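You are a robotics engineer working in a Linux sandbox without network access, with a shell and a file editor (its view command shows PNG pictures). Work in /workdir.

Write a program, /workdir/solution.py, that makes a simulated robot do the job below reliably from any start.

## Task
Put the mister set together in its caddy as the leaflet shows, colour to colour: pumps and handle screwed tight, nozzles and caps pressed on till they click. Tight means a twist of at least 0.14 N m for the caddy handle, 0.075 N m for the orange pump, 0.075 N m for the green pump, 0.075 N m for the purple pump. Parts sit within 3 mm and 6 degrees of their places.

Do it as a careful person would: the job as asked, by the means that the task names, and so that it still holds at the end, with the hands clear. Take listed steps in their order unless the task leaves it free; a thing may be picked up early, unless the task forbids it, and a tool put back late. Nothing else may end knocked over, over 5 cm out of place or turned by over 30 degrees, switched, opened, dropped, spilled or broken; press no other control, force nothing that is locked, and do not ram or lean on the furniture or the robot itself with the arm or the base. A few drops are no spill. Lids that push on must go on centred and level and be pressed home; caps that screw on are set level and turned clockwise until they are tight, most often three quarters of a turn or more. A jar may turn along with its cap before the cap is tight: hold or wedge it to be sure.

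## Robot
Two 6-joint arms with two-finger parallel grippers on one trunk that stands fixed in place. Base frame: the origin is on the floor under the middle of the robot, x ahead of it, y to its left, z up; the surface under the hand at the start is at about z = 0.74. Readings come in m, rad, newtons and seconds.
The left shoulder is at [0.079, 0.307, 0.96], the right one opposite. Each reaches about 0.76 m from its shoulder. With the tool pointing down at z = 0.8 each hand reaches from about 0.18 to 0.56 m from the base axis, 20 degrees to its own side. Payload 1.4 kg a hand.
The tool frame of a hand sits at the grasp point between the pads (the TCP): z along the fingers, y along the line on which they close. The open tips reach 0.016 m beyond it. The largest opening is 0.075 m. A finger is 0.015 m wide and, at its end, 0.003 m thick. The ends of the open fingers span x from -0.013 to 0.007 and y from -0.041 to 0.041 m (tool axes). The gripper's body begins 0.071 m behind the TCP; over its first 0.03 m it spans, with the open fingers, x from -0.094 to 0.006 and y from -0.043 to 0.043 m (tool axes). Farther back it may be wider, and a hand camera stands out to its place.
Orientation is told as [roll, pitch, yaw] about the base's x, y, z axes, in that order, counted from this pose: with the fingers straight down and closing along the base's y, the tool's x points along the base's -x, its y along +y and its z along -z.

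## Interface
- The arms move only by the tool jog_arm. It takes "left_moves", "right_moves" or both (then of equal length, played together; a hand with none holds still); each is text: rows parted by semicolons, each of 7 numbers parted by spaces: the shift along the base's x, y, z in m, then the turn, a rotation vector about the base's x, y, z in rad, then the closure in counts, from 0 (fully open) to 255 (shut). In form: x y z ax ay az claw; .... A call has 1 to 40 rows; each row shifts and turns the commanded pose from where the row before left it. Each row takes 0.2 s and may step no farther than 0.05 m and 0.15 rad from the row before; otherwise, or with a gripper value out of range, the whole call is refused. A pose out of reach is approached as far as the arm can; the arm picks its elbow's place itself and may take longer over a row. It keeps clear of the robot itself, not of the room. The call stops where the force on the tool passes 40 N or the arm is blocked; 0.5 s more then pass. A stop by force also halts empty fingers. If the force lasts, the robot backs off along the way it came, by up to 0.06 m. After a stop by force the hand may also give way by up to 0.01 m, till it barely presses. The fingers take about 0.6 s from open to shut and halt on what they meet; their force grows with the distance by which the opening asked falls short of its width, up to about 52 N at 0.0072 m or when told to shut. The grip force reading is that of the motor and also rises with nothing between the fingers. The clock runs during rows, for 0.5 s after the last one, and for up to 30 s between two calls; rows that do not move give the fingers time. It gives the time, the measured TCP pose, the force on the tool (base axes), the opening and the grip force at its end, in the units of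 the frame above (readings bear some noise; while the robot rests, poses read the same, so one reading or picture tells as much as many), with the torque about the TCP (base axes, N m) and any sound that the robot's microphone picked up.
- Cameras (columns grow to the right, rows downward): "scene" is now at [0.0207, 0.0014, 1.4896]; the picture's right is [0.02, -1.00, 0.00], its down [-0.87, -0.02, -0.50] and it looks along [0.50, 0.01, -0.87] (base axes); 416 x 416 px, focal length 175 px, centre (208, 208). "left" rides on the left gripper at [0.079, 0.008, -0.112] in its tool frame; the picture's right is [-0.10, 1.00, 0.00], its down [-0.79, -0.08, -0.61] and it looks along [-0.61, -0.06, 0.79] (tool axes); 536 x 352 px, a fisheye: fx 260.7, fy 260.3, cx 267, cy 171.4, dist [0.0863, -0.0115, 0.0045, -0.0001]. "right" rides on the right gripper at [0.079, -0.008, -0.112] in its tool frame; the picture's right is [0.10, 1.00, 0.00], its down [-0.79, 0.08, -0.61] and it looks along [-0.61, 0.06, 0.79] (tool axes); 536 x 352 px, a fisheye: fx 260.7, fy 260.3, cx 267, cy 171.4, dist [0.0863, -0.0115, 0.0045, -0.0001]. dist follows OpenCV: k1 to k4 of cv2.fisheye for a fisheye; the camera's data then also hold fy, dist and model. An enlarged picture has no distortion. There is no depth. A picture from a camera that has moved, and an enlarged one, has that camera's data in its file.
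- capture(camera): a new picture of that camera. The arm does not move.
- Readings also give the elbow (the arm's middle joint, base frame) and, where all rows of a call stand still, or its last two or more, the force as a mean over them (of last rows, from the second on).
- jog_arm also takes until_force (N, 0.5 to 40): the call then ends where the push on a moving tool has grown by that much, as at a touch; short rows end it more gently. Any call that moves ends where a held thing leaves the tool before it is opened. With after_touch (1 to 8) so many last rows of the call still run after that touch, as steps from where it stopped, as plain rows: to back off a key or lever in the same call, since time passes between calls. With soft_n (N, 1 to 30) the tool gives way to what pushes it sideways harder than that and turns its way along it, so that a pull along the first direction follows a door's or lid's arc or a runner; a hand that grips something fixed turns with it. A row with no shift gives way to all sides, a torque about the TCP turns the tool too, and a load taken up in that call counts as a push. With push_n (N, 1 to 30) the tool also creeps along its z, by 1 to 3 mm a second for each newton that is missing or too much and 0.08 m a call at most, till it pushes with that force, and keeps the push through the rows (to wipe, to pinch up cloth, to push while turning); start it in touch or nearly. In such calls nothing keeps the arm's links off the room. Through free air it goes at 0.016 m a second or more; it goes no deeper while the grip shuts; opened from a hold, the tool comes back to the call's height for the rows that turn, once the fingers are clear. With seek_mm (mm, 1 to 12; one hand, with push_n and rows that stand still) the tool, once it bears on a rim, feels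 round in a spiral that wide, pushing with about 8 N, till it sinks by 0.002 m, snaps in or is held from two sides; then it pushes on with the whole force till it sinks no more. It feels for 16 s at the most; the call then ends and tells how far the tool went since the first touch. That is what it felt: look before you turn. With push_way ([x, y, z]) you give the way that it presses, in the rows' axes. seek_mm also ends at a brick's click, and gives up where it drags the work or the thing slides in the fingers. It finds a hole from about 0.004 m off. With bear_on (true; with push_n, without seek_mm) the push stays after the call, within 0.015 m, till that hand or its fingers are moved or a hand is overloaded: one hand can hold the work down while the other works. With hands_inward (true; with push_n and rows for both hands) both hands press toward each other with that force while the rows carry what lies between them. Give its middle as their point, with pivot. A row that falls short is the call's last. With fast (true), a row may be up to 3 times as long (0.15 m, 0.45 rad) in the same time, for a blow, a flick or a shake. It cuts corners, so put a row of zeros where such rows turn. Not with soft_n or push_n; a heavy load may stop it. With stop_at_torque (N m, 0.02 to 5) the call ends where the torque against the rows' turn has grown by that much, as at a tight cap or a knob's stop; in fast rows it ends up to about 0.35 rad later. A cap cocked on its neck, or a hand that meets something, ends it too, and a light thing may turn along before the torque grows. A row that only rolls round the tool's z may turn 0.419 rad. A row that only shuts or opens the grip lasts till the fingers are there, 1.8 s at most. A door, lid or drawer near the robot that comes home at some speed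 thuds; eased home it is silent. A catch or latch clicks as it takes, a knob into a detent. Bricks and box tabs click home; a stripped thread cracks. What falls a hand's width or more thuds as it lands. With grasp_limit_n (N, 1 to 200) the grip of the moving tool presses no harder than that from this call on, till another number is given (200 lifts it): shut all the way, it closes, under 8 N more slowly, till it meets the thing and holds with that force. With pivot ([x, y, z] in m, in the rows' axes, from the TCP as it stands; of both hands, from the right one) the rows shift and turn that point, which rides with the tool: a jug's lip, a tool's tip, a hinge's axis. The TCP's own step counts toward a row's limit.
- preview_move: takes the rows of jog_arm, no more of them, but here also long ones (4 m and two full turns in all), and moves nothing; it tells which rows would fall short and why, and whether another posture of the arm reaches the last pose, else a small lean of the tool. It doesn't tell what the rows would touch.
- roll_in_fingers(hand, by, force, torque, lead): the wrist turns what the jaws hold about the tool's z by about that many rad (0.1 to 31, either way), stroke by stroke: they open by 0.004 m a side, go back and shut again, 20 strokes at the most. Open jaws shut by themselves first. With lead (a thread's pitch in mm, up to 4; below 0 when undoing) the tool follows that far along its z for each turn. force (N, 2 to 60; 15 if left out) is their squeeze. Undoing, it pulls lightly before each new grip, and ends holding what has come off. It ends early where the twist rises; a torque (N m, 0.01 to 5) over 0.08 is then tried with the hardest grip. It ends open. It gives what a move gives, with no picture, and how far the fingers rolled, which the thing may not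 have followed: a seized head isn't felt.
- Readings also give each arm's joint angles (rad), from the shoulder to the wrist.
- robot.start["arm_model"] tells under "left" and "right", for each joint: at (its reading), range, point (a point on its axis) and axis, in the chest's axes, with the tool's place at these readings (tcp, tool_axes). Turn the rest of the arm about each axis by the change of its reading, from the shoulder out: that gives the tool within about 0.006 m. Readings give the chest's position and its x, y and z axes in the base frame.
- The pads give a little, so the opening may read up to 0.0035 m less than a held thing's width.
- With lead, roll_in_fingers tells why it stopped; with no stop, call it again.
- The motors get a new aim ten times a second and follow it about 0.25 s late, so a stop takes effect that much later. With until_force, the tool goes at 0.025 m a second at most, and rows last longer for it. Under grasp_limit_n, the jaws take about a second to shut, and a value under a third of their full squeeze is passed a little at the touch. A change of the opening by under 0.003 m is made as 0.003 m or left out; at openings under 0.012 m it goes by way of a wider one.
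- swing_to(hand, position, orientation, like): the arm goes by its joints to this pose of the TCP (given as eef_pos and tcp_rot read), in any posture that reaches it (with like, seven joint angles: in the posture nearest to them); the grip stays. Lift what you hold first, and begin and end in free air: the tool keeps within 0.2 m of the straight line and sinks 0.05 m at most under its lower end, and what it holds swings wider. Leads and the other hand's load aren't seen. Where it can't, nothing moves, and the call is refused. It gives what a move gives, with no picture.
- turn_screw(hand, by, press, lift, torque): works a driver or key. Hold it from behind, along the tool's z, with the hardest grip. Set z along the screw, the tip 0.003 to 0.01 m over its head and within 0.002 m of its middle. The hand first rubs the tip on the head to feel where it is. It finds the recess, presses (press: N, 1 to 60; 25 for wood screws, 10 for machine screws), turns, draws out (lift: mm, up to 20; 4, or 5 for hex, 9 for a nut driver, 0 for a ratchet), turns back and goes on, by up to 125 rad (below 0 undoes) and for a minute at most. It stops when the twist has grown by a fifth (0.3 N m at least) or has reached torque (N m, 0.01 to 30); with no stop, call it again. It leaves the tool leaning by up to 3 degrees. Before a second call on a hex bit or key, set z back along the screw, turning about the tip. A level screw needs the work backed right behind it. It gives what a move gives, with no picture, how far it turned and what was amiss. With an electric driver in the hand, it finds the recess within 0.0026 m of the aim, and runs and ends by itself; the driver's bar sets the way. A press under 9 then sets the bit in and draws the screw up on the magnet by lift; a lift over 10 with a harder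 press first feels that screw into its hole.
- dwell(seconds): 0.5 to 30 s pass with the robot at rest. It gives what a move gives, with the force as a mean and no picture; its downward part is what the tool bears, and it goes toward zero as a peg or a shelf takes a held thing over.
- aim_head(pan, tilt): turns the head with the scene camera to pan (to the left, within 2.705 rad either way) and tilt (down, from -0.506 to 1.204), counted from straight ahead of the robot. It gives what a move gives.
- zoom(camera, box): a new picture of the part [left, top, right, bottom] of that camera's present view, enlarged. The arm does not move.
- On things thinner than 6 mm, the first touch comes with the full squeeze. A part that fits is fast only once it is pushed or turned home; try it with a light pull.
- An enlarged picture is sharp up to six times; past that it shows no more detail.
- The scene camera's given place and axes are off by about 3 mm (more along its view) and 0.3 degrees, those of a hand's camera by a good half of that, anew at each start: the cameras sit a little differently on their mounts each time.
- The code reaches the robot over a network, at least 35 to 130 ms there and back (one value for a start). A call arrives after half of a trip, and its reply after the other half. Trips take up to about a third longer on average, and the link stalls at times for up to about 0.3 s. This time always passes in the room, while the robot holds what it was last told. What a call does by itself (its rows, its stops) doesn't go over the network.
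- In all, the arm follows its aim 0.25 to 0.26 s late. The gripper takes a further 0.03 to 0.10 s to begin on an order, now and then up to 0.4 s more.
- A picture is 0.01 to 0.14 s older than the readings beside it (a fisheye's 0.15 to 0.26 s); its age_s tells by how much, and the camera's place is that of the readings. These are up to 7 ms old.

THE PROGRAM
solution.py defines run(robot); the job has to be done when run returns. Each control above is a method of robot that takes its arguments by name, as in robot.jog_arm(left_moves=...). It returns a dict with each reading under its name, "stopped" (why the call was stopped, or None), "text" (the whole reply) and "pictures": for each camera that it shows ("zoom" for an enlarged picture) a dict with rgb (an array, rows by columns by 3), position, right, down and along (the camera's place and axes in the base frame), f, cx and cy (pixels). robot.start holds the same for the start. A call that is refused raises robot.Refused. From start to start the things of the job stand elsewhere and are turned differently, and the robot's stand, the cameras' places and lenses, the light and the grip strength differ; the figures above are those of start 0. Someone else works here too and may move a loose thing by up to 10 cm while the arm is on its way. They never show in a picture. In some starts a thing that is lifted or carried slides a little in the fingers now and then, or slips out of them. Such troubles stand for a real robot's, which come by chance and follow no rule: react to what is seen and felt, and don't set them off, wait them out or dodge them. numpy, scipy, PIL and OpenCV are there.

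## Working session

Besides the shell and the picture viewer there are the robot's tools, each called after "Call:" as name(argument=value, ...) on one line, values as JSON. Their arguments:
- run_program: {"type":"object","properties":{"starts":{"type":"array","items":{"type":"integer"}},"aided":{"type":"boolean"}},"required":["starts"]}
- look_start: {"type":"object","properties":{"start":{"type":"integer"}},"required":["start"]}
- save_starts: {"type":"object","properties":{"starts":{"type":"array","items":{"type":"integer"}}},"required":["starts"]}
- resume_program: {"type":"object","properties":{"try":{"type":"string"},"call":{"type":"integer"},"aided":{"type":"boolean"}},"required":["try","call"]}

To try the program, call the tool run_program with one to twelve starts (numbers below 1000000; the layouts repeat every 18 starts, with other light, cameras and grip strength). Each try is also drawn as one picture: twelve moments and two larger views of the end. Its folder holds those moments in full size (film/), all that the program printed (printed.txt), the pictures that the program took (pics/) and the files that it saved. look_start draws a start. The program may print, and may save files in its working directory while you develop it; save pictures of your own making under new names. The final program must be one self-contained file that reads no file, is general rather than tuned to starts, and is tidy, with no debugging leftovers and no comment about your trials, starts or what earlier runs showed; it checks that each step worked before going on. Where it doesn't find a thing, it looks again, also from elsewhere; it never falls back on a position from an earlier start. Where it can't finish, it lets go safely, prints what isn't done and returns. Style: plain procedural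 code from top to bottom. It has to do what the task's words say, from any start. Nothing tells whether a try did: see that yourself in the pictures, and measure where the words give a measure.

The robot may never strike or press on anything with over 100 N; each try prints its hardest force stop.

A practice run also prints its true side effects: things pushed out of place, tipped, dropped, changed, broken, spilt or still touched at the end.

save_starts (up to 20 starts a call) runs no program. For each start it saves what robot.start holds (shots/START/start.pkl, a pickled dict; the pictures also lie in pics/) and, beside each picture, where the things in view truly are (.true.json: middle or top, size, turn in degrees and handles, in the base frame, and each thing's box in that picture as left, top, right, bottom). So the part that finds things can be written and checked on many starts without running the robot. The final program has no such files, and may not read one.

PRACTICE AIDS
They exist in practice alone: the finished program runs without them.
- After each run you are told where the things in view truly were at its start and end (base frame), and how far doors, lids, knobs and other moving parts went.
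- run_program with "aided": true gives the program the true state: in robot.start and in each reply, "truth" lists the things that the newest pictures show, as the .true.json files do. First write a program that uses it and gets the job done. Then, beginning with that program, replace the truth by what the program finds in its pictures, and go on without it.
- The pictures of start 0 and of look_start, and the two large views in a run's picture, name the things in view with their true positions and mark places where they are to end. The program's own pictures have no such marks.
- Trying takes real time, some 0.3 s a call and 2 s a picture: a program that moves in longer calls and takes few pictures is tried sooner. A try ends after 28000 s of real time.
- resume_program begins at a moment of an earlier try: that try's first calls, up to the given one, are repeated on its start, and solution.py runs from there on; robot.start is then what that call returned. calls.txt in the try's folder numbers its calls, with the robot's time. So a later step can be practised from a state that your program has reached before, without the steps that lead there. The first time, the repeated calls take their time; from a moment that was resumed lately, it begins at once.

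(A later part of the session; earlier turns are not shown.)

```bash
cd /workdir && cat src/p1_geometry.py src/p2_motion.py
```

```text
"""Put the mister set together in its caddy, in the order of the leaflet.

Lengths are in metres and poses are 4 x 4 matrices. A part's pose has its origin at the part's foot and its z along
the part's axis. "Motor" angles are those that the robot reads; "link" angles include the calibrated errors.
"""
import itertools

import cv2
import numpy as np
from scipy.optimize import least_squares
from scipy.spatial.transform import Rotation

HANDS = ('left', 'right')
COLOURS = ('orange', 'green', 'purple')
MM = 0.001
UP = np.array([0.0, 0.0, 1.0])
FINGERS_DOWN = np.diag([-1.0, 1.0, -1.0, 1.0])

world = {}   # the robot, its last reading, the table and its map
arms = {}    # for each hand: kinematics, calibration, command, grip and load
things = {}  # for each name: kind, colour, pose and state


class Trouble(Exception):
    """A step did not go as it should."""


# ---------------------------------------------------------------- poses

def shift(vector):
    pose = np.eye(4)
    pose[:3, 3] = vector
    return pose


def turn(vector):
    pose = np.eye(4)
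    pose[:3, :3] = cv2.Rodrigues(np.asarray(vector, float))[0]
    return pose


def nudge(six):
    """The pose given by a shift and a rotation vector."""
    return shift(six[:3]) @ turn(six[3:])


def rotation_vector(pose):
    return Rotation.from_matrix(pose[..., :3, :3]).as_rotvec()


def six_of(pose):
    return np.concatenate([pose[..., :3, 3], rotation_vector(pose)], axis=-1)


def inverse(pose):
    return np.linalg.inv(pose)


def apply(pose, points):
    return np.asarray(points) @ pose[:3, :3].T + pose[:3, 3]


def unit(vector):
    return vector / np.maximum(length(vector), 1e-12)[..., None]


def length(vector):
    return np.linalg.norm(vector, axis=-1)


def angle_between(a, b):
    return float(np.arctan2(length(np.cross(a, b)), np.dot(a, b)))


def swing(a, b):
    """The shortest turn that takes direction a to direction b."""
    axis = np.cross(a, b)
    if length(axis) < 1e-9:
        axis = np.cross(a, [0.6, 0.8, 0.0])
    return turn(unit(axis) * angle_between(a, b))


def about(point, motion):
    return shift(point) @ motion @ shift(-np.asarray(point))


def heading(vector):
    return float(np.arctan2(vector[1], vector[0]))


def level(yaw):
    return np.array([np.cos(yaw), np.sin(yaw), 0.0])


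def tool_pose(position, yaw, tilt=0.0):
    """Fingers down, leaning towards yaw by tilt; the jaws close level and the camera is on the side away from yaw."""
    return shift(position) @ turn(UP * yaw) @ turn([0, -tilt, 0]) @ FINGERS_DOWN


def between(a, b, share):
    pose = turn(rotation_vector(b @ inverse(a)) * share) @ a
    pose[:3, 3] = a[:3, 3] + (b[:3, 3] - a[:3, 3]) * share
    return pose


# ---------------------------------------------------------------- arm kinematics

JOINTS = [0, 1, 3, 4, 5, 6]
SQUARE = np.array([0, 0, np.pi / 2, np.pi / 2, np.pi / 2, 0])


def build_arm(start, hand):
    model = start['arm_model'][hand]
    chest = np.array(start['chest position'])
    point = np.array(model['point'])[JOINTS] + chest
    axis = unit(np.array(model['axis'])[JOINTS])
    twist = np.zeros((6, 4, 4))
    for i in range(6):
        twist[i, :3, :3] = np.cross(np.eye(3), axis[i])
        twist[i, :3, 3] = np.cross(point[i], axis[i])
    tool = shift(np.array(model['tcp']) + chest)
    tool[:3, :3] = Rotation.from_matrix(np.array(model['tool_axes']).T).as_matrix()
    arm = dict(at=np.array(model['at'])[JOINTS], range=np.array(model['range'])[JOINTS], point=point, axis=axis,
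               twist=twist, tool=tool)
    arm['square'] = chain(arm, SQUARE)
    return arm


def chain(arm, q):
    """The tool's pose and the joints' points and axes at the angles q, which may be a stack."""
    q = np.asarray(q)
    pose = np.broadcast_to(np.eye(4), q.shape[:-1] + (4, 4))
    points, axes = [], []
    for i, twist in enumerate(arm['twist']):
        points.append(pose[..., :3, :3] @ arm['point'][i] + pose[..., :3, 3])
        axes.append(pose[..., :3, :3] @ arm['axis'][i])
        angle = (q[..., i] - arm['at'][i])[..., None, None]
        pose = pose @ (np.eye(4) + np.sin(angle) * twist + (1 - np.cos(angle)) * (twist @ twist))
    return pose @ arm['tool'], np.stack(points, -2), np.stack(axes, -2)


def jacobian(arm, q, point):
    _, points, axes = chain(arm, q)
    return np.vstack([np.cross(axes, point - points).T, axes.T])


def link_angles(arm, pose):
    """The elbow-up angles for a pose or a stack of poses, and how far (rad) they stay from every limit."""
    tool, point, axis = arm['square']
    wrist_in_tool = apply(inverse(tool), [point[5, 0], point[5, 1], point[4, 2]])
    wrist = pose[..., :3, :3] @ wrist_in_tool + pose[..., :3, 3] - point[0]
    azimuth = np.arctan2(wrist[..., 1], wrist[..., 0])
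    out = np.stack([np.cos(azimuth), np.sin(azimuth), 0 * azimuth], -1)
    along = pose[..., :3, 2]
    side = np.arcsin(np.clip((along * np.cross(UP, out)).sum(-1), -1, 1))
    pitch = np.arctan2((along * out).sum(-1), -along[..., 2])
    shoulder, upper, fore, drop = point[1] - point[0], point[2] - point[1], point[3] - point[2], point[3, 2] - point[4, 2]
    a, b = np.hypot(upper[0], upper[2]), np.hypot(fore[0], fore[2])
    r = length(wrist[..., :2]) - drop * np.sin(pitch) - shoulder[0]
    z = wrist[..., 2] + drop * np.cos(pitch) - shoulder[2]
    span, lean = np.hypot(r, z), np.arctan2(r, z)
    at_shoulder = np.arccos(np.clip((a * a + span * span - b * b) / (2 * a * span), -1, 1))
    at_wrist = np.arccos(np.clip((b * b + span * span - a * a) / (2 * b * span), -1, 1))
    q2 = lean - at_shoulder - np.arctan2(upper[0], upper[2])
    q3 = lean + at_wrist - np.arctan2(fore[0], fore[2]) + np.pi / 2 - q2
    x0 = -(np.cos(pitch)[..., None] * out + np.sin(pitch)[..., None] * UP)
    roll = np.arctan2((np.cross(x0, pose[..., :3, 0]) * along).sum(-1), (x0 * pose[..., :3, 0]).sum(-1))
    q = np.stack([azimuth * np.sign(axis[0, 2]), q2, q3, np.pi - pitch - q2 - q3,
                  np.pi / 2 + side * np.sign(axis[4, 0]), -roll * np.sign(axis[5, 2])], -1)
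    room = np.minimum(q - arm['range'][:, 0], arm['range'][:, 1] - q).min(-1)
    return q, np.minimum(room, np.where(span < a + b, (at_shoulder + at_wrist) / 2 - 0.03, a + b - span - 0.03))


def weight_torque(arm, q):
    """Roughly the torque (N m) of the arm's own weight on each joint."""
    pose, points, axes = chain(arm, q)
    torque = np.zeros(np.shape(q))
    centres = [(points[..., i, :] + points[..., i + 1, :]) / 2 for i in (1, 2, 3)]
    centres.append(points[..., 5, :] + 0.02 * pose[..., :3, 2])
    for centre, weight, joints in zip(centres, (14.0, 10.0, 8.0, 8.0), (2, 3, 4, 6)):
        moment = (np.cross(centre[..., None, :] - points, -weight * UP) * axes).sum(-1)
        torque[..., :joints] += moment[..., :joints]
    return torque


def joint_error(arm, q, slack, errors=None):
    """Link angles less motor angles: fixed offsets, sag under weight, and play on the side that slack tells."""
    errors = arm['errors'] if errors is None else errors
    return errors[:6] + errors[6:12] * weight_torque(arm, q) - errors[12:18] * slack


def motor_angles(hand, pose):
    """The motor angles that truly bring the tool to a pose, and their room to the limits."""
    arm = arms[hand]
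    q, room = link_angles(arm, pose)
    motor = q - joint_error(arm, q, 0.0)
    return motor, np.minimum(room, np.minimum(motor - arm['range'][:, 0], arm['range'][:, 1] - motor).min(-1))


def tool_at(hand, q, slack=0.0):
    arm = arms[hand]
    return chain(arm, q + joint_error(arm, q, slack))[0]


def tool_now(hand):
    return tool_at(hand, arms[hand]['q'], arms[hand]['slack'])


# ---------------------------------------------------------------- readings and motion

STIFFNESS = np.array([80.0, 80.0, 80.0, 12.0, 10.0, 10.0])         # N m per rad of each joint's servo
FRICTION_BAND = np.array([3.5, 11.0, 9.5, 6.0, 5.0, 6.0]) / 1000   # rad by which a moving joint trails its command
PLAY = 0.003
FULL_OPENING = 0.075


def read_pose(reading, hand):
    pose = shift(reading[hand + '_eef_pos'])
    pose[:3, :3] = Rotation.from_euler('xyz', reading[hand + '_tcp_rot']).as_matrix()
    return pose @ FINGERS_DOWN


def take_reading(reading):
    """Keep a reply: the motor angles, sharpened by the tool's pose, and the side on which each joint's play lies."""
    world['reading'] = reading
    for hand, arm in arms.items():
        q = np.array(reading[hand + '_joint angles'])[JOINTS]
        pose, seen = chain(arm, q)[0], read_pose(reading, hand)
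        weight = np.array([10.0, 10.0, 10.0, 2.0, 2.0, 2.0])
        gap = np.r_[seen[:3, 3] - pose[:3, 3], rotation_vector(seen @ inverse(pose))] * weight
        slope = jacobian(arm, q, pose[:3, 3]) * weight[:, None]
        q = q + np.linalg.solve(slope.T @ slope + np.eye(6), slope.T @ gap)
        arm['slack'] = np.clip(arm['slack'] + (q - arm.get('q', q)) / PLAY, -1, 1)
        arm['q'] = q
        arm['width'] = reading[hand + '_gripper_width']
        if arm['load']:
            things[arm['load']]['pose'] = tool_now(hand) @ arm['hold']
    return reading


def send(hand, aims, **options):
    """Command a list of motor angles, a row for each, splitting steps that would be too long."""
    arm = arms[hand]
    points = [arm['aim']]
    for aim in aims:
        ends = chain(arm, np.array([points[-1], aim]))[0]
        size = max(length(ends[1, :3, 3] - ends[0, :3, 3]) / 0.044, length(rotation_vector(ends[1] @ inverse(ends[0]))) / 0.135)
        points.extend(np.linspace(points[-1], aim, int(size) + 2)[1:])
    poses = chain(arm, np.array(points))[0]
    steps = np.c_[np.diff(poses[:, :3, 3], axis=0), rotation_vector(poses[1:] @ inverse(poses[:-1]))]
    rows = ['%.6f %.6f %.6f %.6f %.6f %.6f %d' % (*step, arm['claw']) for step in steps]
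    for first in range(0, len(rows), 40):
        reading = take_reading(world['robot'].jog_arm(**{hand + '_moves': ';'.join(rows[first:first + 40])}, **options))
        if reading['stopped']:
            arm['aim'] = arm['q'].copy()
            raise Trouble('the %s arm stopped: %s' % (hand, reading['stopped']))
    arm['aim'] = np.array(points[-1])
    return reading


def follow(hand, path, pace=1.0, learn=True, extra=0.0):
    """Move smoothly through motor angles, leading each joint by its friction. Pace 1 is about 0.17 m a second."""
    arm = arms[hand]
    corners = np.vstack([arm['q'], path])
    fine = np.vstack([np.linspace(a, b, 8, endpoint=False) for a, b in zip(corners, corners[1:])] + [corners[-1]])
    poses = chain(arm, fine)[0]
    cost = np.maximum(length(np.diff(poses[:, :3, 3], axis=0)) / 0.036,
                      length(rotation_vector(poses[1:] @ inverse(poses[:-1]))) / 0.115) / pace
    run_length = np.r_[0, np.cumsum(cost + 1e-9)]
    count = int(np.ceil(run_length[-1]))
    speeds = np.ones(1) if count < 2 else np.r_[0.5, np.ones(count - 1), 0.5, 0.2]
    marks = np.cumsum(speeds) / speeds.sum() * run_length[-1]
    points = np.array([np.interp(marks, run_length, fine[:, j]) for j in range(6)]).T
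    way = np.clip(np.diff(np.vstack([arm['q'], points]), axis=0) / (0.001 * speeds[:, None]), -1, 1)
    before = arm['q']
    reading = send(hand, points + arm['band'] * way - arm['bias'] + extra)
    if learn:
        miss = np.clip(arm['q'] - points[-1], -0.02, 0.02) * (np.abs(arm['q'] - before) > 0.01) * (np.abs(way[-1]) == 1)
        arm['bias'] = arm['bias'] + 0.25 * miss
        arm['band'] = np.clip(arm['band'] - 0.1 * miss * way[-1], 0.4 * FRICTION_BAND, 2.5 * FRICTION_BAND)
    return reading


def line(hand, start, goal):
    """Motor angles along the straight line between two poses."""
    count = int(max(length(goal[:3, 3] - start[:3, 3]) / 0.012, length(rotation_vector(goal @ inverse(start))) / 0.08)) + 1
    return motor_angles(hand, np.array([between(start, goal, (k + 1) / count) for k in range(count)]))


def glide(hand, goal, pace=0.5, **options):
    """Move the tool along a straight line to a pose."""
    path, room = line(hand, tool_now(hand), goal)
    if room[-1] < -0.035:
        raise Trouble('a pose is out of reach of the %s arm' % hand)
    return follow(hand, path, pace, **options)


def rest(hand, rows=1, **options):
    return send(hand, [arms[hand]['aim']] * rows, **options)


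def open_to(hand, width):
    arms[hand]['claw'] = int(np.clip(round(255 * (1 - width / FULL_OPENING)), 0, 255))
    rest(hand, 2)


def squeeze(hand, force):
    """Shut the fingers with a limited force and give the width that they stop at."""
    arms[hand]['claw'] = 255
    rest(hand, 4, grasp_limit_n=force)
    return arms[hand]['width']


def trim(hand, point, target, tolerance, tries=8):
    """Bring a point of the tool over a target. The big joints stick and jump, so small gaps are left to the others."""
    arm = arms[hand]
    lead, last = np.zeros(6), np.zeros(6)
    for _ in range(tries):
        here = apply(tool_now(hand), point)
        gap = (target - here)[:2]
        if length(gap) < tolerance:
            break
        slope = jacobian(arm, arm['q'], here)[:2]
        ease = np.array([1.0, 0.0, 0.0, 1.5, 3.0, 30.0]) * (np.abs(arm['q'] - arm['range'].T).min(0) > 0.06)
        for _ in range(2):
            step = ease ** 2 * (slope.T @ np.linalg.solve((slope * ease ** 2) @ slope.T + 1e-3 * np.eye(2), gap))
            ease = ease * (np.abs(step) > 0.0012)
        way = np.sign(step)
        lead = np.where(way == np.sign(last), lead, 0.0)
        before = arm['q']
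        send(hand, [arm['q'] + step + way * (0.75 * arm['band'] + lead) - arm['bias']])
        lead = np.minimum(lead + np.clip(way * (step - (arm['q'] - before)), 0, 0.003), 1.5 * arm['band'])
        last = step
    return float(length((target - apply(tool_now(hand), point))[:2]))


def strain(hand, point, force):
    """How far the command must lie beyond the joints for the tool to push with a force at one of its points."""
    arm = arms[hand]
    return jacobian(arm, arm['q'], apply(tool_now(hand), point))[:3].T @ force / STIFFNESS
```

```bash
cd /workdir && cat src/p3_shapes.py src/p4_vision.py src/p5_calibration.py
```

```text
# ---------------------------------------------------------------- shapes

# Round parts: the profile as (height, radius), the rims that show as lines, and the heights of the coloured stretch.
SHAPES = {
    'bottle': dict(profile=[(0, 17), (1, 18), (62, 18), (68, 16), (72, 12), (72, 7.6), (84, 7.6)],
                   rims=[(84, 6.2)], coloured=(0, 72)),
    'cap': dict(profile=[(0, 13.5), (27, 13.5), (29, 12.5)], rims=[], coloured=(0, 29)),
    'nozzle': dict(profile=[(0, 7.2), (13.3, 7.2), (14, 6.7)], rims=[], coloured=(0, 14)),
    'pump': dict(profile=[(0, 1.7), (36, 1.7), (42, 3.8), (55, 3.8), (55, 13.5), (71, 13.5), (72, 12.5), (72, 10.4),
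                          (80, 10.4), (80, 1.8), (87, 1.8)], rims=[(72, 10.5)], coloured=(55, 72)),
    'funnel': dict(profile=[(0, 3), (2, 4), (13, 4), (31, 18), (41, 18)], rims=[(41, 17)], coloured=None),
    'handle': dict(profile=[(0, 12.5), (2, 12.5), (9, 8), (17, 8), (17, 3.8), (117, 3.8), (117, 10), (123, 13.8),
                            (142, 13.8), (144, 12)], rims=[], coloured=(117, 144)),
}
for _shape in SHAPES.values():
    _shape['profile'] = np.array(_shape['profile']) * MM
    _shape['rims'] = np.array(_shape['rims']).reshape(-1, 2) * MM
    _shape['height'], _shape['radius'] = _shape['profile'].max(0)

# The caddy and the rack are blocks: half length, half width and height.
BLOCKS = {'caddy': np.array([76, 76, 26]) * MM, 'rack': np.array([115, 40, 70]) * MM}
CADDY_TOP = BLOCKS['caddy'][2]
SOCKETS = {'orange': (39 * MM, 39 * MM), 'green': (39 * MM, -39 * MM), 'purple': (-39 * MM, -39 * MM)}
FUNNEL_HOLE = (-39 * MM, 39 * MM)
RING_RADIUS, HOLE_RADIUS, DISC_RADIUS, DISC_TOP = 25.37 * MM, 4.65 * MM, 14.07 * MM, CADDY_TOP + 1.9 * MM

FINGER_TIP = 16 * MM
# A finger's section at heights above the grasp point: its back and front along the tool's x, and its thickness.
FINGER = np.array([(-16, -12, 4, 3), (0, -26, 5, 5), (12, -38, 5, 7), (48, -85, 6, 20), (66, -90, 6, 26)]) * MM


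def distance_to(thing, points):
    """Roughly the distance from points to a thing; below zero inside it."""
    local = apply(inverse(thing['pose']), points)
    if thing['kind'] in BLOCKS:
        size = BLOCKS[thing['kind']]
        out = np.abs(local - UP * size[2] / 2) - size * [1, 1, 0.5]
        return length(np.maximum(out, 0)) + np.minimum(out.max(-1), 0)
    profile = SHAPES[thing['kind']]['profile']
    z, r = local[..., 2], length(local[..., :2])
    best = np.full(z.shape, np.inf)
    for (z0, r0), (z1, r1) in zip(profile, profile[1:]):
        if z1 > z0:
            across, along = r - np.interp(z, [z0, z1], [r0, r1]), np.maximum(z0 - z, z - z1)
            best = np.minimum(best, np.where(along > 0, np.hypot(np.maximum(across, 0), along), across))
    return best


def behind_fingers(hand, eye, points):
    """Which points the hand's fingers hide, or nearly hide, from its camera."""
    to_tool = inverse(tool_now(hand))
    eye, points = apply(to_tool, eye), apply(to_tool, points)
    heights = np.arange(-FINGER_TIP - MM, 66 * MM, 1.5 * MM)
    share = (-heights - eye[2]) / np.maximum(points[:, 2:] - eye[2], 1e-6)
    x, y = (eye[i] + share * (points[:, i:i + 1] - eye[i]) for i in (0, 1))
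    back, front, thick = (np.interp(heights, FINGER[:, 0], FINGER[:, i]) for i in (1, 2, 3))
    out = np.abs(y) - arms[hand]['width'] / 2
    return ((share < 1) & (x > back - MM) & (x < front + MM) & (out > -0.8 * MM) & (out < thick + 2 * MM)).any(1)


def ring(centre, radius, spacing):
    """Points on a level circle, and its tangents."""
    angle = np.linspace(0, 2 * np.pi, max(12, int(2 * np.pi * radius / spacing)), endpoint=False)
    out = np.c_[np.cos(angle), np.sin(angle), 0 * angle]
    return centre + radius * out, np.cross(UP, out)


def stroke(a, b, spacing):
    """Points on a straight stretch, and its tangents."""
    count = max(1, int(length(b - a) / spacing))
    return a + (np.arange(count)[:, None] + 0.5) / count * (b - a), np.tile(unit(b - a), (count, 1))


def outline(kind, eye, spacing):
    """Points and tangents of the lines that a thing shows to an eye, all in the thing's own frame."""
    if kind in BLOCKS:
        x, y, top = BLOCKS[kind]
        lines = [stroke(np.array([-0.8 * x, side * y, top]), np.array([0.8 * x, side * y, top]), 2 * spacing) for side in (-1, 1)]
        lines += [stroke(np.array([side * x, -0.8 * y, top]), np.array([side * x, 0.8 * y, top]), 2 * spacing) for side in (-1, 1)]
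        lines += [ring([*place, top], RING_RADIUS, spacing) for place in SOCKETS.values()]
        lines += [ring([*FUNNEL_HOLE, top], HOLE_RADIUS, spacing), ring(UP * DISC_TOP, DISC_RADIUS, spacing)]
        return [np.vstack(column) for column in zip(*lines)]
    profile = SHAPES[kind]['profile']
    lines = [ring(UP * z, r, spacing) for z, r in SHAPES[kind]['rims']]
    closed = np.vstack([[0, 0], profile, [profile[-1, 0], 0]])
    for before, (z, r), after in zip(closed, closed[1:], closed[2:]):
        points, tangents = ring(UP * z, r, spacing)
        sight = eye - points
        facing = [(sight * (np.cross(tangents, UP) * dz - UP * dr)).sum(1) > 0 for dz, dr in ((z, r) - before, after - (z, r))]
        keep = facing[0] != facing[1]
        lines.append((points[keep], tangents[keep]))
    for (z0, r0), (z1, r1) in zip(profile, profile[1:]):
        if z1 - z0 > 1.5 * MM:
            cosine = (r0 + (r1 - r0) / (z1 - z0) * (eye[2] - z0)) / max(length(eye[:2]), 1e-6)
            for side in (-1, 1) if abs(cosine) < 1 else ():
                out = level(heading(eye) + side * np.arccos(cosine))
                lines.append(stroke(out * r0 + UP * z0, out * r1 + UP * z1, spacing))
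    return [np.vstack(column) for column in zip(*lines)]


# ---------------------------------------------------------------- pictures and fitting shapes to them

SIGHT_STEPS = np.r_[np.arange(1.2, 30, 1.2), np.arange(30, 180, 3.0)] * MM


def camera_pose(picture):
    pose = shift(picture['position'])
    pose[:3, :3] = Rotation.from_matrix(np.array([picture['right'], picture['down'], picture['along']]).T).as_matrix()
    return pose


def camera_now(camera):
    if camera == 'scene':
        return world['scene fix'] @ camera_pose(world['lens']['scene'])
    return tool_now(camera) @ arms[camera]['mount'] @ nudge(arms[camera]['errors'][18:])


def project(view, points):
    local = apply(view['to camera'], points)
    return local[..., :2] / np.maximum(local[..., 2:], 1e-3) * view['f'] + view['centre']


def rays(view, pixels):
    pixels = (np.asarray(pixels, float) - view['centre']) / view['f']
    return np.concatenate([pixels, np.ones_like(pixels[..., :1])], -1) @ view['to camera'][:3, :3]


def on_level(view, pixels, height):
    """Where the rays through pixels meet a level plane."""
    ray = rays(view, pixels)
    return view['eye'] + ray * ((height - view['eye'][2]) / np.minimum(ray[..., 2:], -1e-3))


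def in_picture(view, pixels, border=3):
    return (pixels > border).all(-1) & (pixels < np.array(view['rgb'].shape[1::-1]) - 1 - border).all(-1)


def look(camera, point, radius):
    """An enlarged picture of the ball of this radius round a point."""
    lens = world['lens'][camera]
    local = apply(inverse(camera_now(camera)), point)
    off_axis = angle_between(local, UP)
    if camera == 'scene':
        bend, half = np.tan(min(off_axis, 1.2)), radius / max(local[2], 0.1) * lens['f']
    else:
        bend = off_axis * (1 + sum(k * off_axis ** (2 * i + 2) for i, k in enumerate(lens['dist'])))
        half = np.arctan(radius / length(local)) * lens['f']
    size = np.array(lens['rgb'].shape[1::-1])
    half = np.clip(half, 30, size[1] / 2)
    middle = np.clip(unit(local[:2]) * bend * lens['f'] + [lens['cx'], lens['cy']], half, size - half)
    box = [int(v) for v in np.r_[middle - half, middle + half]]
    picture = world['robot'].zoom(camera=camera, box=box)['pictures']['zoom']
    pose = camera_now(camera)
    shades = np.log(cv2.GaussianBlur(picture['rgb'].astype(np.float32), (0, 0), 0.9) + 12)
    grey = shades.mean(2, keepdims=True)
    return dict(camera=camera, rgb=picture['rgb'], shades=np.dstack([2.5 * (shades - grey), grey]), f=picture['f'],
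                centre=np.array([picture['cx'], picture['cy']]) - 0.5, eye=pose[:3, 3], **{'to camera': inverse(pose)})


def hidden(view, points, solids, margin):
    """Which points lie behind one of the solids or behind the camera's own fingers."""
    sight = points[:, None] + unit(view['eye'] - points)[:, None] * SIGHT_STEPS[:, None]
    out = np.zeros(len(points), bool)
    for solid in solids:
        if distance_to(solid, sight[::4, ::4]).min(initial=1.0) < 0.02:
            out |= (distance_to(solid, sight) < margin).any(1)
    if view['camera'] != 'scene':
        out |= behind_fingers(view['camera'], view['eye'], points)
    return out


def visible_lines(view, pieces, pose, others):
    """The lines that a rigid group of pieces (kind, pose in the group) shows at a pose, in the group's frame."""
    spacing = 6 * length(pose[:3, 3] - view['eye']) / view['f']
    points, tangents = [], []
    for kind, inner in pieces:
        local, tangent = outline(kind, apply(inverse(pose @ inner), view['eye']), spacing)
        points.append(apply(inner, local))
        tangents.append(tangent @ inner[:3, :3].T)
    points, tangents = np.vstack(points), np.vstack(tangents)
    placed = apply(pose, points)
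    keep = in_picture(view, project(view, placed))
    own = [dict(kind=kind, pose=pose @ inner) for kind, inner in pieces if kind not in BLOCKS]
    keep[keep] = ~hidden(view, placed[keep], own, -0.15 * MM)
    keep[keep] = ~hidden(view, placed[keep], others, 1.0 * MM)
    return points[keep], tangents[keep]


def pixels_and_normals(view, pose, points, tangents):
    pixels = project(view, apply(pose, points))
    along = unit(project(view, apply(pose, points + 1e-4 * tangents)) - pixels)
    return pixels, np.c_[along[:, 1], -along[:, 0]]


def sample(image, pixels):
    pixels = pixels.astype(np.float32)
    return cv2.remap(image, pixels[..., 0], pixels[..., 1], cv2.INTER_LINEAR, borderMode=cv2.BORDER_REPLICATE)


def find_edges(view, pixels, normals, reach):
    """For each pixel, how far along its normal the clearest edge lies, and whether there is one."""
    offsets = np.arange(-reach - 1.5, reach + 1.6, 0.5)
    shades = sample(view['shades'], pixels[:, None] + offsets[:, None] * normals[:, None])
    change, offsets = length(shades[:, 4:] - shades[:, :-4]), offsets[2:-2]
    peak = np.clip(np.argmax(change * np.exp(-0.5 * (offsets / reach) ** 2), 1), 1, len(offsets) - 2)
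    a, b, c = (change[np.arange(len(peak)), peak + k] for k in (-1, 0, 1))
    found = offsets[peak] + 0.25 * np.clip((a - c) / np.minimum(a - 2 * b + c, -1e-9), -1, 1)
    return found, (b > 0.05) & (b >= a) & (b >= c)


def best_slide(view, pixels, normals, reach):
    """The shift in the picture, within reach, that lays lines on the most edges."""
    step = max(1.0, reach / 16)
    shades = cv2.GaussianBlur(view['shades'], (0, 0), step)
    slides = np.array([s for s in itertools.product(np.arange(-reach, reach + step, step), repeat=2) if np.hypot(*s) <= reach])
    thin = max(1, len(pixels) // 150)
    spots, across = pixels[::thin] + slides[:, None], normals[::thin] * 1.5 * step
    change = length(sample(shades, spots + across) - sample(shades, spots - across))
    score = np.tanh(change / 0.3).mean(1) * (1 - 0.15 * (length(slides) / reach) ** 2)
    return slides[np.argmax(score)]


def fit(view, pieces, pose, frame, spread, reach, others=()):
    """Fit a group of pieces to a picture's edges, starting within reach of a pose.

    The group may shift along and turn about the axes of frame, by about spread. Gives the pose, the share of its
    lines that lie on edges, and the covariance of the six changes.
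    """
    spread = np.asarray(spread, float)
    to_frame = inverse(frame) @ pose
    points, tangents = visible_lines(view, pieces, pose, others)
    if len(points) < 15:
        return pose, 0.0, np.diag(spread ** 2)
    pixels, normals = pixels_and_normals(view, pose, points, tangents)
    slide = best_slide(view, pixels, normals, max(3.0, reach * view['f'] / length(pose[:3, 3] - view['eye'])))
    change = np.zeros(6)
    for search in (None, 7, 5, 3, 2, 2):
        now = frame @ nudge(change * spread) @ to_frame
        if search in (7, 3):
            points, tangents = visible_lines(view, pieces, now, others)
            if len(points) < 15:
                return pose, 0.0, np.diag(spread ** 2)
        pixels, normals = pixels_and_normals(view, now, points, tangents)
        found, good = (normals @ slide, np.ones(len(points), bool)) if search is None else find_edges(view, pixels, normals, search)
        edges = pixels + found[:, None] * normals
        for _ in range(3):
            trials = [frame @ nudge((change + 1e-3 * e) * spread) @ to_frame for e in np.vstack([np.zeros(6), np.eye(6)])]
            gaps = np.array([((project(view, apply(trial, points)) - edges) * normals).sum(1) for trial in trials])
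            slope = (gaps[1:] - gaps[0]).T / 1e-3
            weight = good / (1 + (gaps[0] / (0.35 * (search or 100))) ** 2) * min(1.0, 60 / len(points))
            information = slope.T @ (slope * weight[:, None]) + np.eye(6)
            change = change - np.linalg.solve(information, slope.T @ (weight * gaps[0]) + change)
    share = float(np.mean(good & (np.abs(gaps[0]) < 1.5)))
    return frame @ nudge(change * spread) @ to_frame, share, inverse(information) * np.outer(spread, spread)


# ---------------------------------------------------------------- calibration on the caddy

# Usual size and spread of an arm's errors: offsets, sag and play of each joint, then the camera's mount.
USUAL_ERRORS = np.r_[np.zeros(6), 0, 0.3, 0.3, 5, 10, 0, 3, 0, 0, 0, 0.5, 0.8, np.zeros(6)] / 1000
ERROR_SPREAD = np.r_[np.full(6, 30), 0.01, 0.5, 0.8, 5, 10, 0.01, 1, 0.3, 0.3, 0.3, 0.6, 0.6, 2, 2, 2, 3, 3, 3] / 1000
VIEW_SCATTER = np.diag(np.r_[np.full(3, 0.25 * MM), np.full(3, 0.0012)] ** 2)


def start_up(robot):
    start = robot.start
    for store in (world, arms, things):
        store.clear()
    world.update({'robot': robot, 'lens': dict(start['pictures']), 'scene fix': np.eye(4), 'table': 0.74,
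                  'sightings': [], 'caddy places': []})
    for hand in HANDS:
        arms[hand] = build_arm(start, hand)
        arms[hand].update(errors=USUAL_ERRORS.copy(), slack=np.zeros(6), band=FRICTION_BAND.copy(), bias=np.zeros(6),
                          claw=0, load=None, mount=inverse(read_pose(start, hand)) @ camera_pose(start['pictures'][hand]))
    take_reading(start)
    for arm in arms.values():
        arm['aim'] = arm['q'].copy()


def caddy_pose(place, table):
    return shift([place[0], place[1], table]) @ turn(UP * place[2])


def note_caddy_place(pose):
    """The caddy stands at a new place, roughly this one."""
    world['caddy places'].append(np.array([pose[0, 3], pose[1, 3], heading(pose[:, 0])]))
    set_caddy(caddy_pose(world['caddy places'][-1], world['table']))


def set_caddy(pose):
    """Put the caddy, and all that has been set into it, at a pose."""
    motion = pose @ inverse(things['caddy']['pose'])
    for name, thing in things.items():
        if name == 'caddy' or thing['state'] == 'set':
            thing['pose'] = motion @ thing['pose']


def note_sighting(hand, view, pose, covariance):
    """Keep the caddy's pose as a hand's camera saw it; the covariance is about the middle of its top."""
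    arm = arms[hand]
    world['sightings'].append(dict(hand=hand, q=arm['q'], slack=arm['slack'], place=len(world['caddy places']) - 1,
                                   seen=view['to camera'] @ pose @ shift(UP * CADDY_TOP),
                                   weight=np.linalg.cholesky(inverse(covariance + VIEW_SCATTER)).T))


def calibrate():
    """Find both arms' errors, the table's height and the caddy's places that best explain all sightings."""
    places = np.array(world['caddy places'])
    count = len(USUAL_ERRORS)
    groups = []
    for k, hand in enumerate(HANDS):
        own = [s for s in world['sightings'] if s['hand'] == hand]
        if own:
            groups.append((k, arms[hand], {key: np.array([s[key] for s in own]) for key in own[0]}))

    def misfit(x):
        errors = USUAL_ERRORS + x[:2 * count].reshape(2, count) * ERROR_SPREAD
        tops = np.array([caddy_pose(place, 0.74 + x[2 * count] * 0.01 + CADDY_TOP)
                         for place in places + x[2 * count + 1:].reshape(-1, 3) * [0.02, 0.02, 0.2]])
        out = [x]
        for k, arm, seen in groups:
            tools = chain(arm, seen['q'] + joint_error(arm, seen['q'], seen['slack'], errors[k]))[0]
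            gap = six_of(inverse(tops[seen['place']]) @ tools @ arm['mount'] @ nudge(errors[k, 18:]) @ seen['seen'])
            gap = np.einsum('nij,nj->ni', seen['weight'], gap)
            out.append((gap / (1 + (length(gap)[:, None] / 6) ** 2) ** 0.25).ravel())
        return np.concatenate(out)

    guess = [(arms[hand]['errors'] - USUAL_ERRORS) / ERROR_SPREAD for hand in HANDS]
    x = least_squares(misfit, np.r_[np.ravel(guess), (world['table'] - 0.74) / 0.01, np.zeros(places.size)], max_nfev=15, ftol=1e-4).x
    for k, hand in enumerate(HANDS):
        arms[hand]['errors'] = USUAL_ERRORS + x[k * count:(k + 1) * count] * ERROR_SPREAD
    world['table'] = 0.74 + x[2 * count] * 0.01
    world['caddy places'] = list(places + x[2 * count + 1:].reshape(-1, 3) * [0.02, 0.02, 0.2])
    set_caddy(caddy_pose(world['caddy places'][-1], world['table']))


def others_than(*names):
    return [thing for name, thing in things.items() if name not in names and thing['kind'] != 'caddy']


def fit_caddy(view, reach):
    pose = things['caddy']['pose']
    return fit(view, [('caddy', np.eye(4))], pose, pose @ shift(UP * CADDY_TOP), [0.02] * 3 + [0.06] * 3, reach, others_than())
```

```bash
cd /workdir && cat src/p6_planning.py src/devhook.py exp/e1.py tools/build.py tools/lay.py; cat runs/007_start10/dev.txt; ls runs/007_start10 runs/007_start10/v
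```

```text
# ---------------------------------------------------------------- keeping clear of things

def hand_balls(width):
    """The gripper and its camera as balls (x, y, z, radius) in the tool's frame."""
    balls = []
    for height in np.array([-14.5, -10, -5, 1, 8, 16, 25, 35, 46, 57]) * MM:
        back, front, thick = (np.interp(height, FINGER[:, 0], FINGER[:, i]) for i in (1, 2, 3))
        for x in np.linspace(back + thick / 2, front - thick / 2, int((front - back) / max(thick, 5 * MM)) + 2):
            balls += [(x, side * (width + thick) / 2, -height, thick / 2) for side in (-1, 1)]
    balls += [(x, y, -0.079, 0.015) for x in np.linspace(-0.082, -0.006, 5) for y in np.linspace(-0.032, 0.032, 4)]
    balls += [(-0.045, 0, -height, 0.032) for height in (0.11, 0.135, 0.16, 0.185)]
    balls += [(x, 0.1 * x * side, -0.124, 0.007) for x in np.linspace(0, 0.065, 6) for side in (-1, 1)]
    balls += [(0.085, side * 0.008, -0.122, 0.017) for side in (-1, 1)]
    return np.array(balls)


def load_balls(kind, hold):
    """A held part as small balls in the tool's frame."""
    if kind in BLOCKS:
        points = np.array(list(itertools.product(np.linspace(-1, 1, 9), np.linspace(-1, 1, 9), (0, 1)))) * BLOCKS[kind]
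    else:
        profile = SHAPES[kind]['profile']
        marks = np.vstack([np.linspace(a, b, int(length(b - a) / 0.008) + 2) for a, b in zip(profile, profile[1:])])
        points = np.vstack([ring(UP * z, r, 1.0)[0][::1 if r > 0.005 else 3] for z, r in marks])
    return np.c_[apply(hold, points), np.zeros(len(points))]


def clearance(hand, q, balls, skip=(), table=True):
    """For each set of motor angles, the least gap from the arm and the given balls to the table and the things."""
    arm = arms[hand]
    q = np.atleast_2d(q)
    tools, joints, axes = chain(arm, q + joint_error(arm, q, 0.0))
    outward = unit(joints[:, 4] - joints[:, 5] - ((joints[:, 4] - joints[:, 5]) * axes[:, 5]).sum(1)[:, None] * axes[:, 5])
    links = [joints[:, 4] + 0.028 * outward] + [joints[:, 3] + s * (joints[:, 2] - joints[:, 3]) for s in (0, 0.2, 0.4, 0.6)]
    centres = np.concatenate([balls[:, :3] @ tools[:, :3, :3].transpose(0, 2, 1) + tools[:, None, :3, 3], np.stack(links, 1)], 1)
    radii = np.broadcast_to(np.r_[balls[:, 3], np.full(len(links), 0.042)], centres.shape[:2])
    gaps = np.minimum(centres[..., 2] - radii - world['table'], 0.06) if table else np.full(radii.shape, 0.06)
    for name, thing in things.items():
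        if name not in skip and name != arm['load']:
            near = length(centres - middle_of(thing)) - radii < extent_of(thing) + 0.06
            gaps[near] = np.minimum(gaps[near], distance_to(thing, centres[near]) - radii[near])
    return gaps.min(1)


def middle_of(thing):
    height = BLOCKS[thing['kind']][2] if thing['kind'] in BLOCKS else SHAPES[thing['kind']]['height']
    return apply(thing['pose'], UP * height / 2)


def extent_of(thing):
    if thing['kind'] in BLOCKS:
        return length(BLOCKS[thing['kind']] * [1, 1, 0.5])
    return np.hypot(SHAPES[thing['kind']]['height'] / 2, SHAPES[thing['kind']]['radius'])


def balls_now(hand):
    arm = arms[hand]
    balls = hand_balls(arm['width'])
    return np.vstack([balls, load_balls(things[arm['load']]['kind'], arm['hold'])]) if arm['load'] else balls


def raised(hand, q, angle):
    """The angles with the shoulder drawn back, which lifts the hand anywhere in the arm's reach."""
    limits = arms[hand]['range']
    return np.clip(q + angle * np.array([0, -1, 0, 1, 0, 0]), np.minimum(limits[:, 0] + 0.05, q), np.maximum(limits[:, 1] - 0.05, q))


def travel(hand, goal, margin=0.025, pace=1.0):
    """Go to motor angles by the lowest of some arched ways that keeps a margin from everything."""
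    start, balls = arms[hand]['q'], balls_now(hand)
    ends = clearance(hand, [start, goal], balls)
    best = (-np.inf, None)
    for lifts in sorted(itertools.product((0, 0.08, 0.18, 0.3, 0.45, 0.65), repeat=2), key=sum):
        corners = [start, raised(hand, start, lifts[0]), raised(hand, goal, lifts[1]), goal]
        path = np.vstack([np.linspace(a, b, int(np.abs(b - a).max() / 0.05) + 2) for a, b in zip(corners, corners[1:])])
        tips = chain(arms[hand], path)[0][:, :3, 3]
        wanted = np.minimum(margin, np.minimum(ends[0] + 0.15 * length(tips - tips[0]), ends[1] + 0.15 * length(tips - tips[-1])))
        spare = (clearance(hand, path, balls) - wanted).min()
        if spare > best[0]:
            best = (spare, corners[1:])
        if spare > -0.002:
            break
    if best[0] < -0.6 * margin:
        raise Trouble('no clear way for the %s arm' % hand)
    return follow(hand, best[1], pace)


def park(hand):
    """Fold an arm out to its side, clear of the other arm and of the scene camera's view."""
    side = 1 if hand == 'left' else -1
    goal = motor_angles(hand, tool_pose([0.08, side * 0.53, world['table'] + 0.3], side * 1.45))[0]
    if np.abs(goal - arms[hand]['q']).max() > 0.1:
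        travel(hand, goal, 0.04)


def take_turn(hand):
    park(HANDS[1 - HANDS.index(hand)])


def viewpoint(hand, point, yaw, tilt, distance, lean=0.0):
    """The tool pose whose camera sees a point at a distance, just clear of the fingertips."""
    pose = turn(level(yaw) * lean) @ tool_pose([0, 0, 0], yaw, tilt)
    camera = pose @ arms[hand]['mount']
    return shift(point - apply(camera, unit(np.array([0, -0.33, 1])) * distance)) @ pose


def azimuth_from(hand, point):
    return heading(point - arms[hand]['point'][0])


def sight_caddy(hand, count, reach):
    """Look at the caddy from postures that differ as much as they can, and calibrate on what is seen."""
    take_turn(hand)
    open_to(hand, FULL_OPENING)
    top = apply(things['caddy']['pose'], UP * CADDY_TOP)
    poses = np.array([viewpoint(hand, top, azimuth_from(hand, top) + yaw, tilt, distance, lean) for yaw, tilt, distance, lean in
                      itertools.product(np.linspace(-1.5, 1.5, 7), (-0.25, 0, 0.25, 0.5), (0.24, 0.3), (-0.4, 0, 0.4))])
    options, room = motor_angles(hand, poses)
    options = options[room > 0.1]
    options = options[clearance(hand, options, hand_balls(FULL_OPENING)) > 0.045]
    taken = [s['q'] for s in world['sightings'] if s['hand'] == hand] or [arms[hand]['q'] + [0, 0, 1, 1, 0, 0]]
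    good = 0
    for _ in range(2 * count):
        if good == count or not len(options):
            break
        novelty = length((options[:, None] - np.array(taken)) * [1, 1, 1, 1, 1.5, 0.5]).min(1)
        taken.append(options[np.argmax(novelty)])
        travel(hand, taken[-1], 0.045)
        rest(hand)
        view = look(hand, top, 0.11 + reach)
        pose, share, covariance = fit_caddy(view, reach)
        if share > 0.6:
            note_sighting(hand, view, pose, covariance)
            calibrate()
            good, reach = good + 1, max(reach * 0.6, 0.006)
    if good < min(count, 3):
        raise Trouble('the %s camera does not find the caddy' % hand)



# ================= dev hooks (never in the final file)
import pickle as _pickle, time as _time, os as _os, traceback as _tb
np.set_printoptions(linewidth=200, suppress=True, precision=2)
_DEV = dict(calls=0, views=0, fits=0, log=open('dev.txt', 'w', buffering=1), reuse=None)
def say(*a):
    print('[%d %.0fs]' % (_DEV['calls'], world.get('reading', {}).get('t', 0)), *a, file=_DEV['log'])
class _Counting:
    def __init__(s, robot): s.r = robot; s.start = robot.start; s.Refused = robot.Refused
    def __getattr__(s, name):
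        def call(**k):
            _DEV['calls'] += 1
            r = getattr(s.r, name)(**k)
            extra = [l for l in r.get('text', '').split('\n') if l and not l.startswith(('left', 'right', 'chest', 'head', 't:')) and 'times; it has' not in l]
            if extra: say('  ROBOT', name, extra)
            if 'truth' in r: _DEV.setdefault('truth', {}).update({t['name']: t for t in r['truth']})
            return r
        return call
_look0, _fit0 = look, fit
def look(camera, point, radius):
    view = _look0(camera, point, radius); _DEV['views'] += 1; view['n'] = _DEV['views']
    _os.makedirs('v', exist_ok=True)
    _pickle.dump(dict(view={k: v for k, v in view.items() if k != 'shades'}, arms=arms, things=things, table=world['table']), open('v/%03d.pkl' % view['n'], 'wb'))
    return view
def fit(view, pieces, pose, frame, spread, reach, others=()):
    out = _fit0(view, pieces, pose, frame, spread, reach, others)
    im = view.setdefault('draw', np.clip(view['rgb'][..., ::-1] * 1.15, 0, 255).astype(np.uint8))
    P, T = visible_lines(view, pieces, out[0], others)
    if len(P):
        for u in project(view, apply(out[0], P)): cv2.circle(im, (int(round(u[0])), int(round(u[1]))), 1, (0, 255, 255) if out[1] > .6 else (0, 0, 255), -1)
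    cv2.imwrite('v/%03d.jpg' % view['n'], im)
    d = six_of(inverse(frame) @ out[0] @ inverse(pose) @ frame)
    say('  fit v%d' % view['n'], view['camera'], [p[0] for p in pieces], 'share %.2f n %d' % (out[1], len(P)), 'd', d[:3] * 1000, np.degrees(d[3:]), 'sd', np.sqrt(np.diag(out[2]))[:3] * 1000)
    return out
def checkpoint(name):
    _pickle.dump(dict(world={k: v for k, v in world.items() if k != 'robot'}, arms=arms, things=things, calls=_DEV['calls'], views=_DEV['views'], truth=_DEV.get('truth', {})), open('cp_%s.pkl' % name, 'wb'))
    say('CHECKPOINT', name, 'call', _DEV['calls'])
def restore(robot, path):
    d = _pickle.load(open('/workdir/runs/' + path, 'rb'))
    for store, key in ((world, 'world'), (arms, 'arms'), (things, 'things')): store.clear(); store.update(d[key])
    world['robot'] = robot; _DEV['calls'] = d['calls']; _DEV['views'] = d['views']; _DEV['truth'] = d['truth']
def things_from_truth():
    for n, t in _DEV['truth'].items():
        if 'size' not in t: continue
        c = np.array(t['centre']); w = n.split()
        if n == 'bamboo caddy': things['caddy'] = dict(kind='caddy', colour=None, state='loose', pose=caddy_pose([c[0], c[1], np.radians(t['yaw'] + 180)], .74))
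        elif n == 'pump holder': things['rack'] = dict(kind='rack', colour=None, state='loose', pose=caddy_pose([c[0], c[1], np.radians(t['yaw'])], .74))
        elif w[-1] in SHAPES:
            k = w[-1]; name = n if w[0] in COLOURS else k
            things[name] = dict(kind=k, colour=w[0] if w[0] in COLOURS else None, state='loose', pose=shift(c - UP * SHAPES[k]['height'] / 2))
def run(robot):
    t0 = _time.process_time()
    try:
        experiment(_Counting(robot))
    except Exception:
        say(_tb.format_exc()); print(_tb.format_exc()[-600:])
    say('END cpu %.0f' % (_time.process_time() - t0))
    checkpoint('end')
def experiment(robot):
    start_up(robot)
    _DEV['truth'] = {t['name']: t for t in robot.start['truth']}
    for h in HANDS: park(h)
    robot.capture(camera='scene')
    look('scene', np.array([.5, -.2, .75]), .25)
    things_from_truth(); say(list(things))
    note_caddy_place(things['caddy']['pose'])
    for h in HANDS:
        sight_caddy(h, 8, 0.035)
        say(h, (arms[h]['errors'] * 1000).reshape(4, 6), world['table'] * 1000, world['caddy places'][-1] * 1000, arms[h]['band'] * 1000, arms[h]['bias'] * 1000)
    park('right')
    checkpoint('cal')
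import sys, glob
src = ''.join(open(f).read() for f in sorted(glob.glob('/workdir/src/p[0-9]*.py')))
if len(sys.argv) > 1:
    src += ('_final_run = run\n' if '\ndef run(' in src else '') + open('/workdir/src/devhook.py').read() + '\n' + ''.join(open(f).read() for f in sys.argv[1:])
src = src.rstrip() + '\n'
compile(src, 'solution.py', 'exec')
open('/workdir/solution.py', 'w').write(src)
import json, glob, pickle, numpy as np
def truth(s):
    d={}
    for f in glob.glob(f'/workdir/shots/{s}/pics/*.true.json'):
        for t in json.load(open(f))['things']:
            d[t['name']]=t
    return d
if __name__=='__main__':
    allt=[truth(s) for s in range(18)]
    for n in ['pump holder','pink mailer right inner wall']:
        print([ (s,d[n]) for s,d in enumerate(allt) if n in d][:2])
    for n in ['purple bottle', 'purple cap', 'purple nozzle', 'purple pump', 'refill funnel']:
        print(n)
        print('   ', ' | '.join('%d:%.0f,%.0f,%.0f y%.0f t%d'%(s,*(np.array(d[n]['centre'])*1000),d[n]['yaw'],d[n]['tilt']) if ('pump' in n or 'caddy' in n or 'funnel' in n) else '%.0f,%.0f%s'%(*(np.array(d[n]['centre'][:2])*1000), '' if d[n]['tilt']==0 else ' t%d'%d[n]['tilt']) for s,d in enumerate(allt) if n in d))
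[3 7s]   ROBOT capture ['taken']
[4 7s] ['caddy', 'orange bottle', 'green bottle', 'purple bottle', 'funnel', 'handle', 'orange nozzle', 'orange cap', 'green pump', 'green nozzle', 'green cap', 'purple pump', 'purple nozzle', 'purple cap', 'rack']
[9 15s]   fit v2 left ['caddy'] share 0.72 n 223 d [1.8  8.87 7.29] [-0.64  0.7  -1.43] sd [0.32 0.23 0.33]
[12 22s]   fit v3 left ['caddy'] share 0.70 n 240 d [-3.48 -8.36 -7.34] [ 0.17  1.53 -0.29] sd [0.19 0.45 0.35]
[15 26s]   fit v4 left ['caddy'] share 0.70 n 246 d [ 0.58 -0.34 -1.88] [-0.19 -0.03 -0.01] sd [0.18 0.4  0.34]
[18 30s]   fit v5 left ['caddy'] share 0.77 n 252 d [-1.31  0.32  2.17] [ 0.38 -0.56 -0.21] sd [0.1  0.13 0.35]
[21 37s]   fit v6 left ['caddy'] share 0.78 n 241 d [0.6  0.16 0.06] [ 0.66 -0.14 -0.03] sd [0.12 0.12 0.32]
[24 44s]   fit v7 left ['caddy'] share 0.78 n 262 d [-0.73  0.72  0.15] [ 0.12 -0.42  0.08] sd [0.13 0.13 0.44]
[27 52s]   fit v8 left ['caddy'] share 0.70 n 243 d [-0.16 -0.27 -1.07] [ 0.34 -0.02 -0.03] sd [0.21 0.12 0.39]
[30 55s]   fit v9 left ['caddy'] share 0.81 n 280 d [0.18 0.13 0.19] [ 0.48 -0.76  0.01] sd [0.21 0.37 0.45]
[30 55s] left [[  0.14  -7.91   7.1   17.6  -22.62  29.64]
 [  0.     0.33   0.68   5.13   2.52  -0.  ]
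 [  3.15   0.08  -0.12   0.1    0.33   0.73]
 [ -0.06   0.14   1.87  -1.77  -0.24  -0.53]] 743.7131987614896 [ 356.07   82.45 2959.17] [ 8.75  6.73 11.08  4.84  8.74 15.  ] [-23.83  28.49 -23.95 -13.54  -1.24 -45.  ]
[35 66s]   fit v10 right ['caddy'] share 0.00 n 0 d [ 0. -0.  0.] [0. 0. 0.] sd [20. 20. 20.]
[39 69s]   fit v11 right ['caddy'] share 0.00 n 0 d [ 0. -0.  0.] [0. 0. 0.] sd [20. 20. 20.]
[42 71s]   fit v12 right ['caddy'] share 0.00 n 0 d [ 0. -0.  0.] [0. 0. 0.] sd [20. 20. 20.]
[45 72s]   fit v13 right ['caddy'] share 0.00 n 0 d [ 0. -0.  0.] [0. 0. 0.] sd [20. 20. 20.]
[49 78s]   fit v14 right ['caddy'] share 0.73 n 128 d [-4.31 -7.14 -7.57] [-0.42 -3.25  0.32] sd [0.28 1.07 0.94]
[52 84s]   fit v15 right ['caddy'] share 0.00 n 0 d [ 0. -0.  0.] [0. 0. 0.] sd [20. 20. 20.]
[55 85s]   fit v16 right ['caddy'] share 0.00 n 0 d [ 0. -0.  0.] [0. 0. 0.] sd [20. 20. 20.]
[58 87s]   fit v17 right ['caddy'] share 0.00 n 0 d [ 0. -0.  0.] [0. 0. 0.] sd [20. 20. 20.]
[62 92s]   fit v18 right ['caddy'] share 0.77 n 66 d [ 3.06  2.59 -0.43] [ 0.22 -0.33  0.16] sd [0.21 0.47 0.91]
[65 97s]   fit v19 right ['caddy'] share 0.00 n 3 d [ 0. -0.  0.] [0. 0. 0.] sd [20. 20. 20.]
[66 97s] Traceback (most recent call last):
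  File "solution.py", line 880, in run
    experiment(_Counting(robot))
    ~~~~~~~~~~^^^^^^^^^^^^^^^^^^
  File "solution.py", line 895, in experiment
    sight_caddy(h, 8, 0.035)
    ~~~~~~~~~~~^^^^^^^^^^^^^
  File "solution.py", line 815, in sight_caddy
    travel(hand, taken[-1], 0.045)
    ~~~~~~^^^^^^^^^^^^^^^^^^^^^^^^
  File "solution.py", line 772, in travel
    return follow(hand, best[1], pace)
  File "solution.py", line 276, in follow
    reading = send(hand, points + arm['band'] * way - arm['bias'] + extra)
  File "solution.py", line 253, in send
    reading = take_reading(world['robot'].jog_arm(**{hand + '_moves': ';'.join(rows[first:first + 40])}, **options))
                           ~~~~~~~~~~~~~~~~~~~~~~^^^^^^^^^^^^^^^^^^^^^^^^^^^^^^^^^^^^^^^^^^^^^^^^^^^^^^^^^^^^^^^^^^
  File "solution.py", line 839, in call
    r = getattr(s.r, name)(**k)
           ~~~~~~~~~~~~^^
Refused: row 1 steps farther than a row can; nothing moved

[66 97s] END cpu 3
[66 97s] CHECKPOINT end call 66
runs/007_start10:
calls.txt
cp_end.pkl
dev.txt
film
film.png
pics
printed.txt
solution.py
v

runs/007_start10/v:
001.pkl
002.jpg
002.pkl
003.jpg
003.pkl
004.jpg
004.pkl
005.jpg
005.pkl
006.jpg
006.pkl
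007.jpg
007.pkl
008.jpg
008.pkl
009.jpg
009.pkl
010.jpg
010.pkl
011.jpg
011.pkl
012.jpg
012.pkl
013.jpg
013.pkl
014.jpg
014.pkl
015.jpg
015.pkl
016.jpg
016.pkl
017.jpg
017.pkl
018.jpg
018.pkl
019.jpg
019.pkl
```

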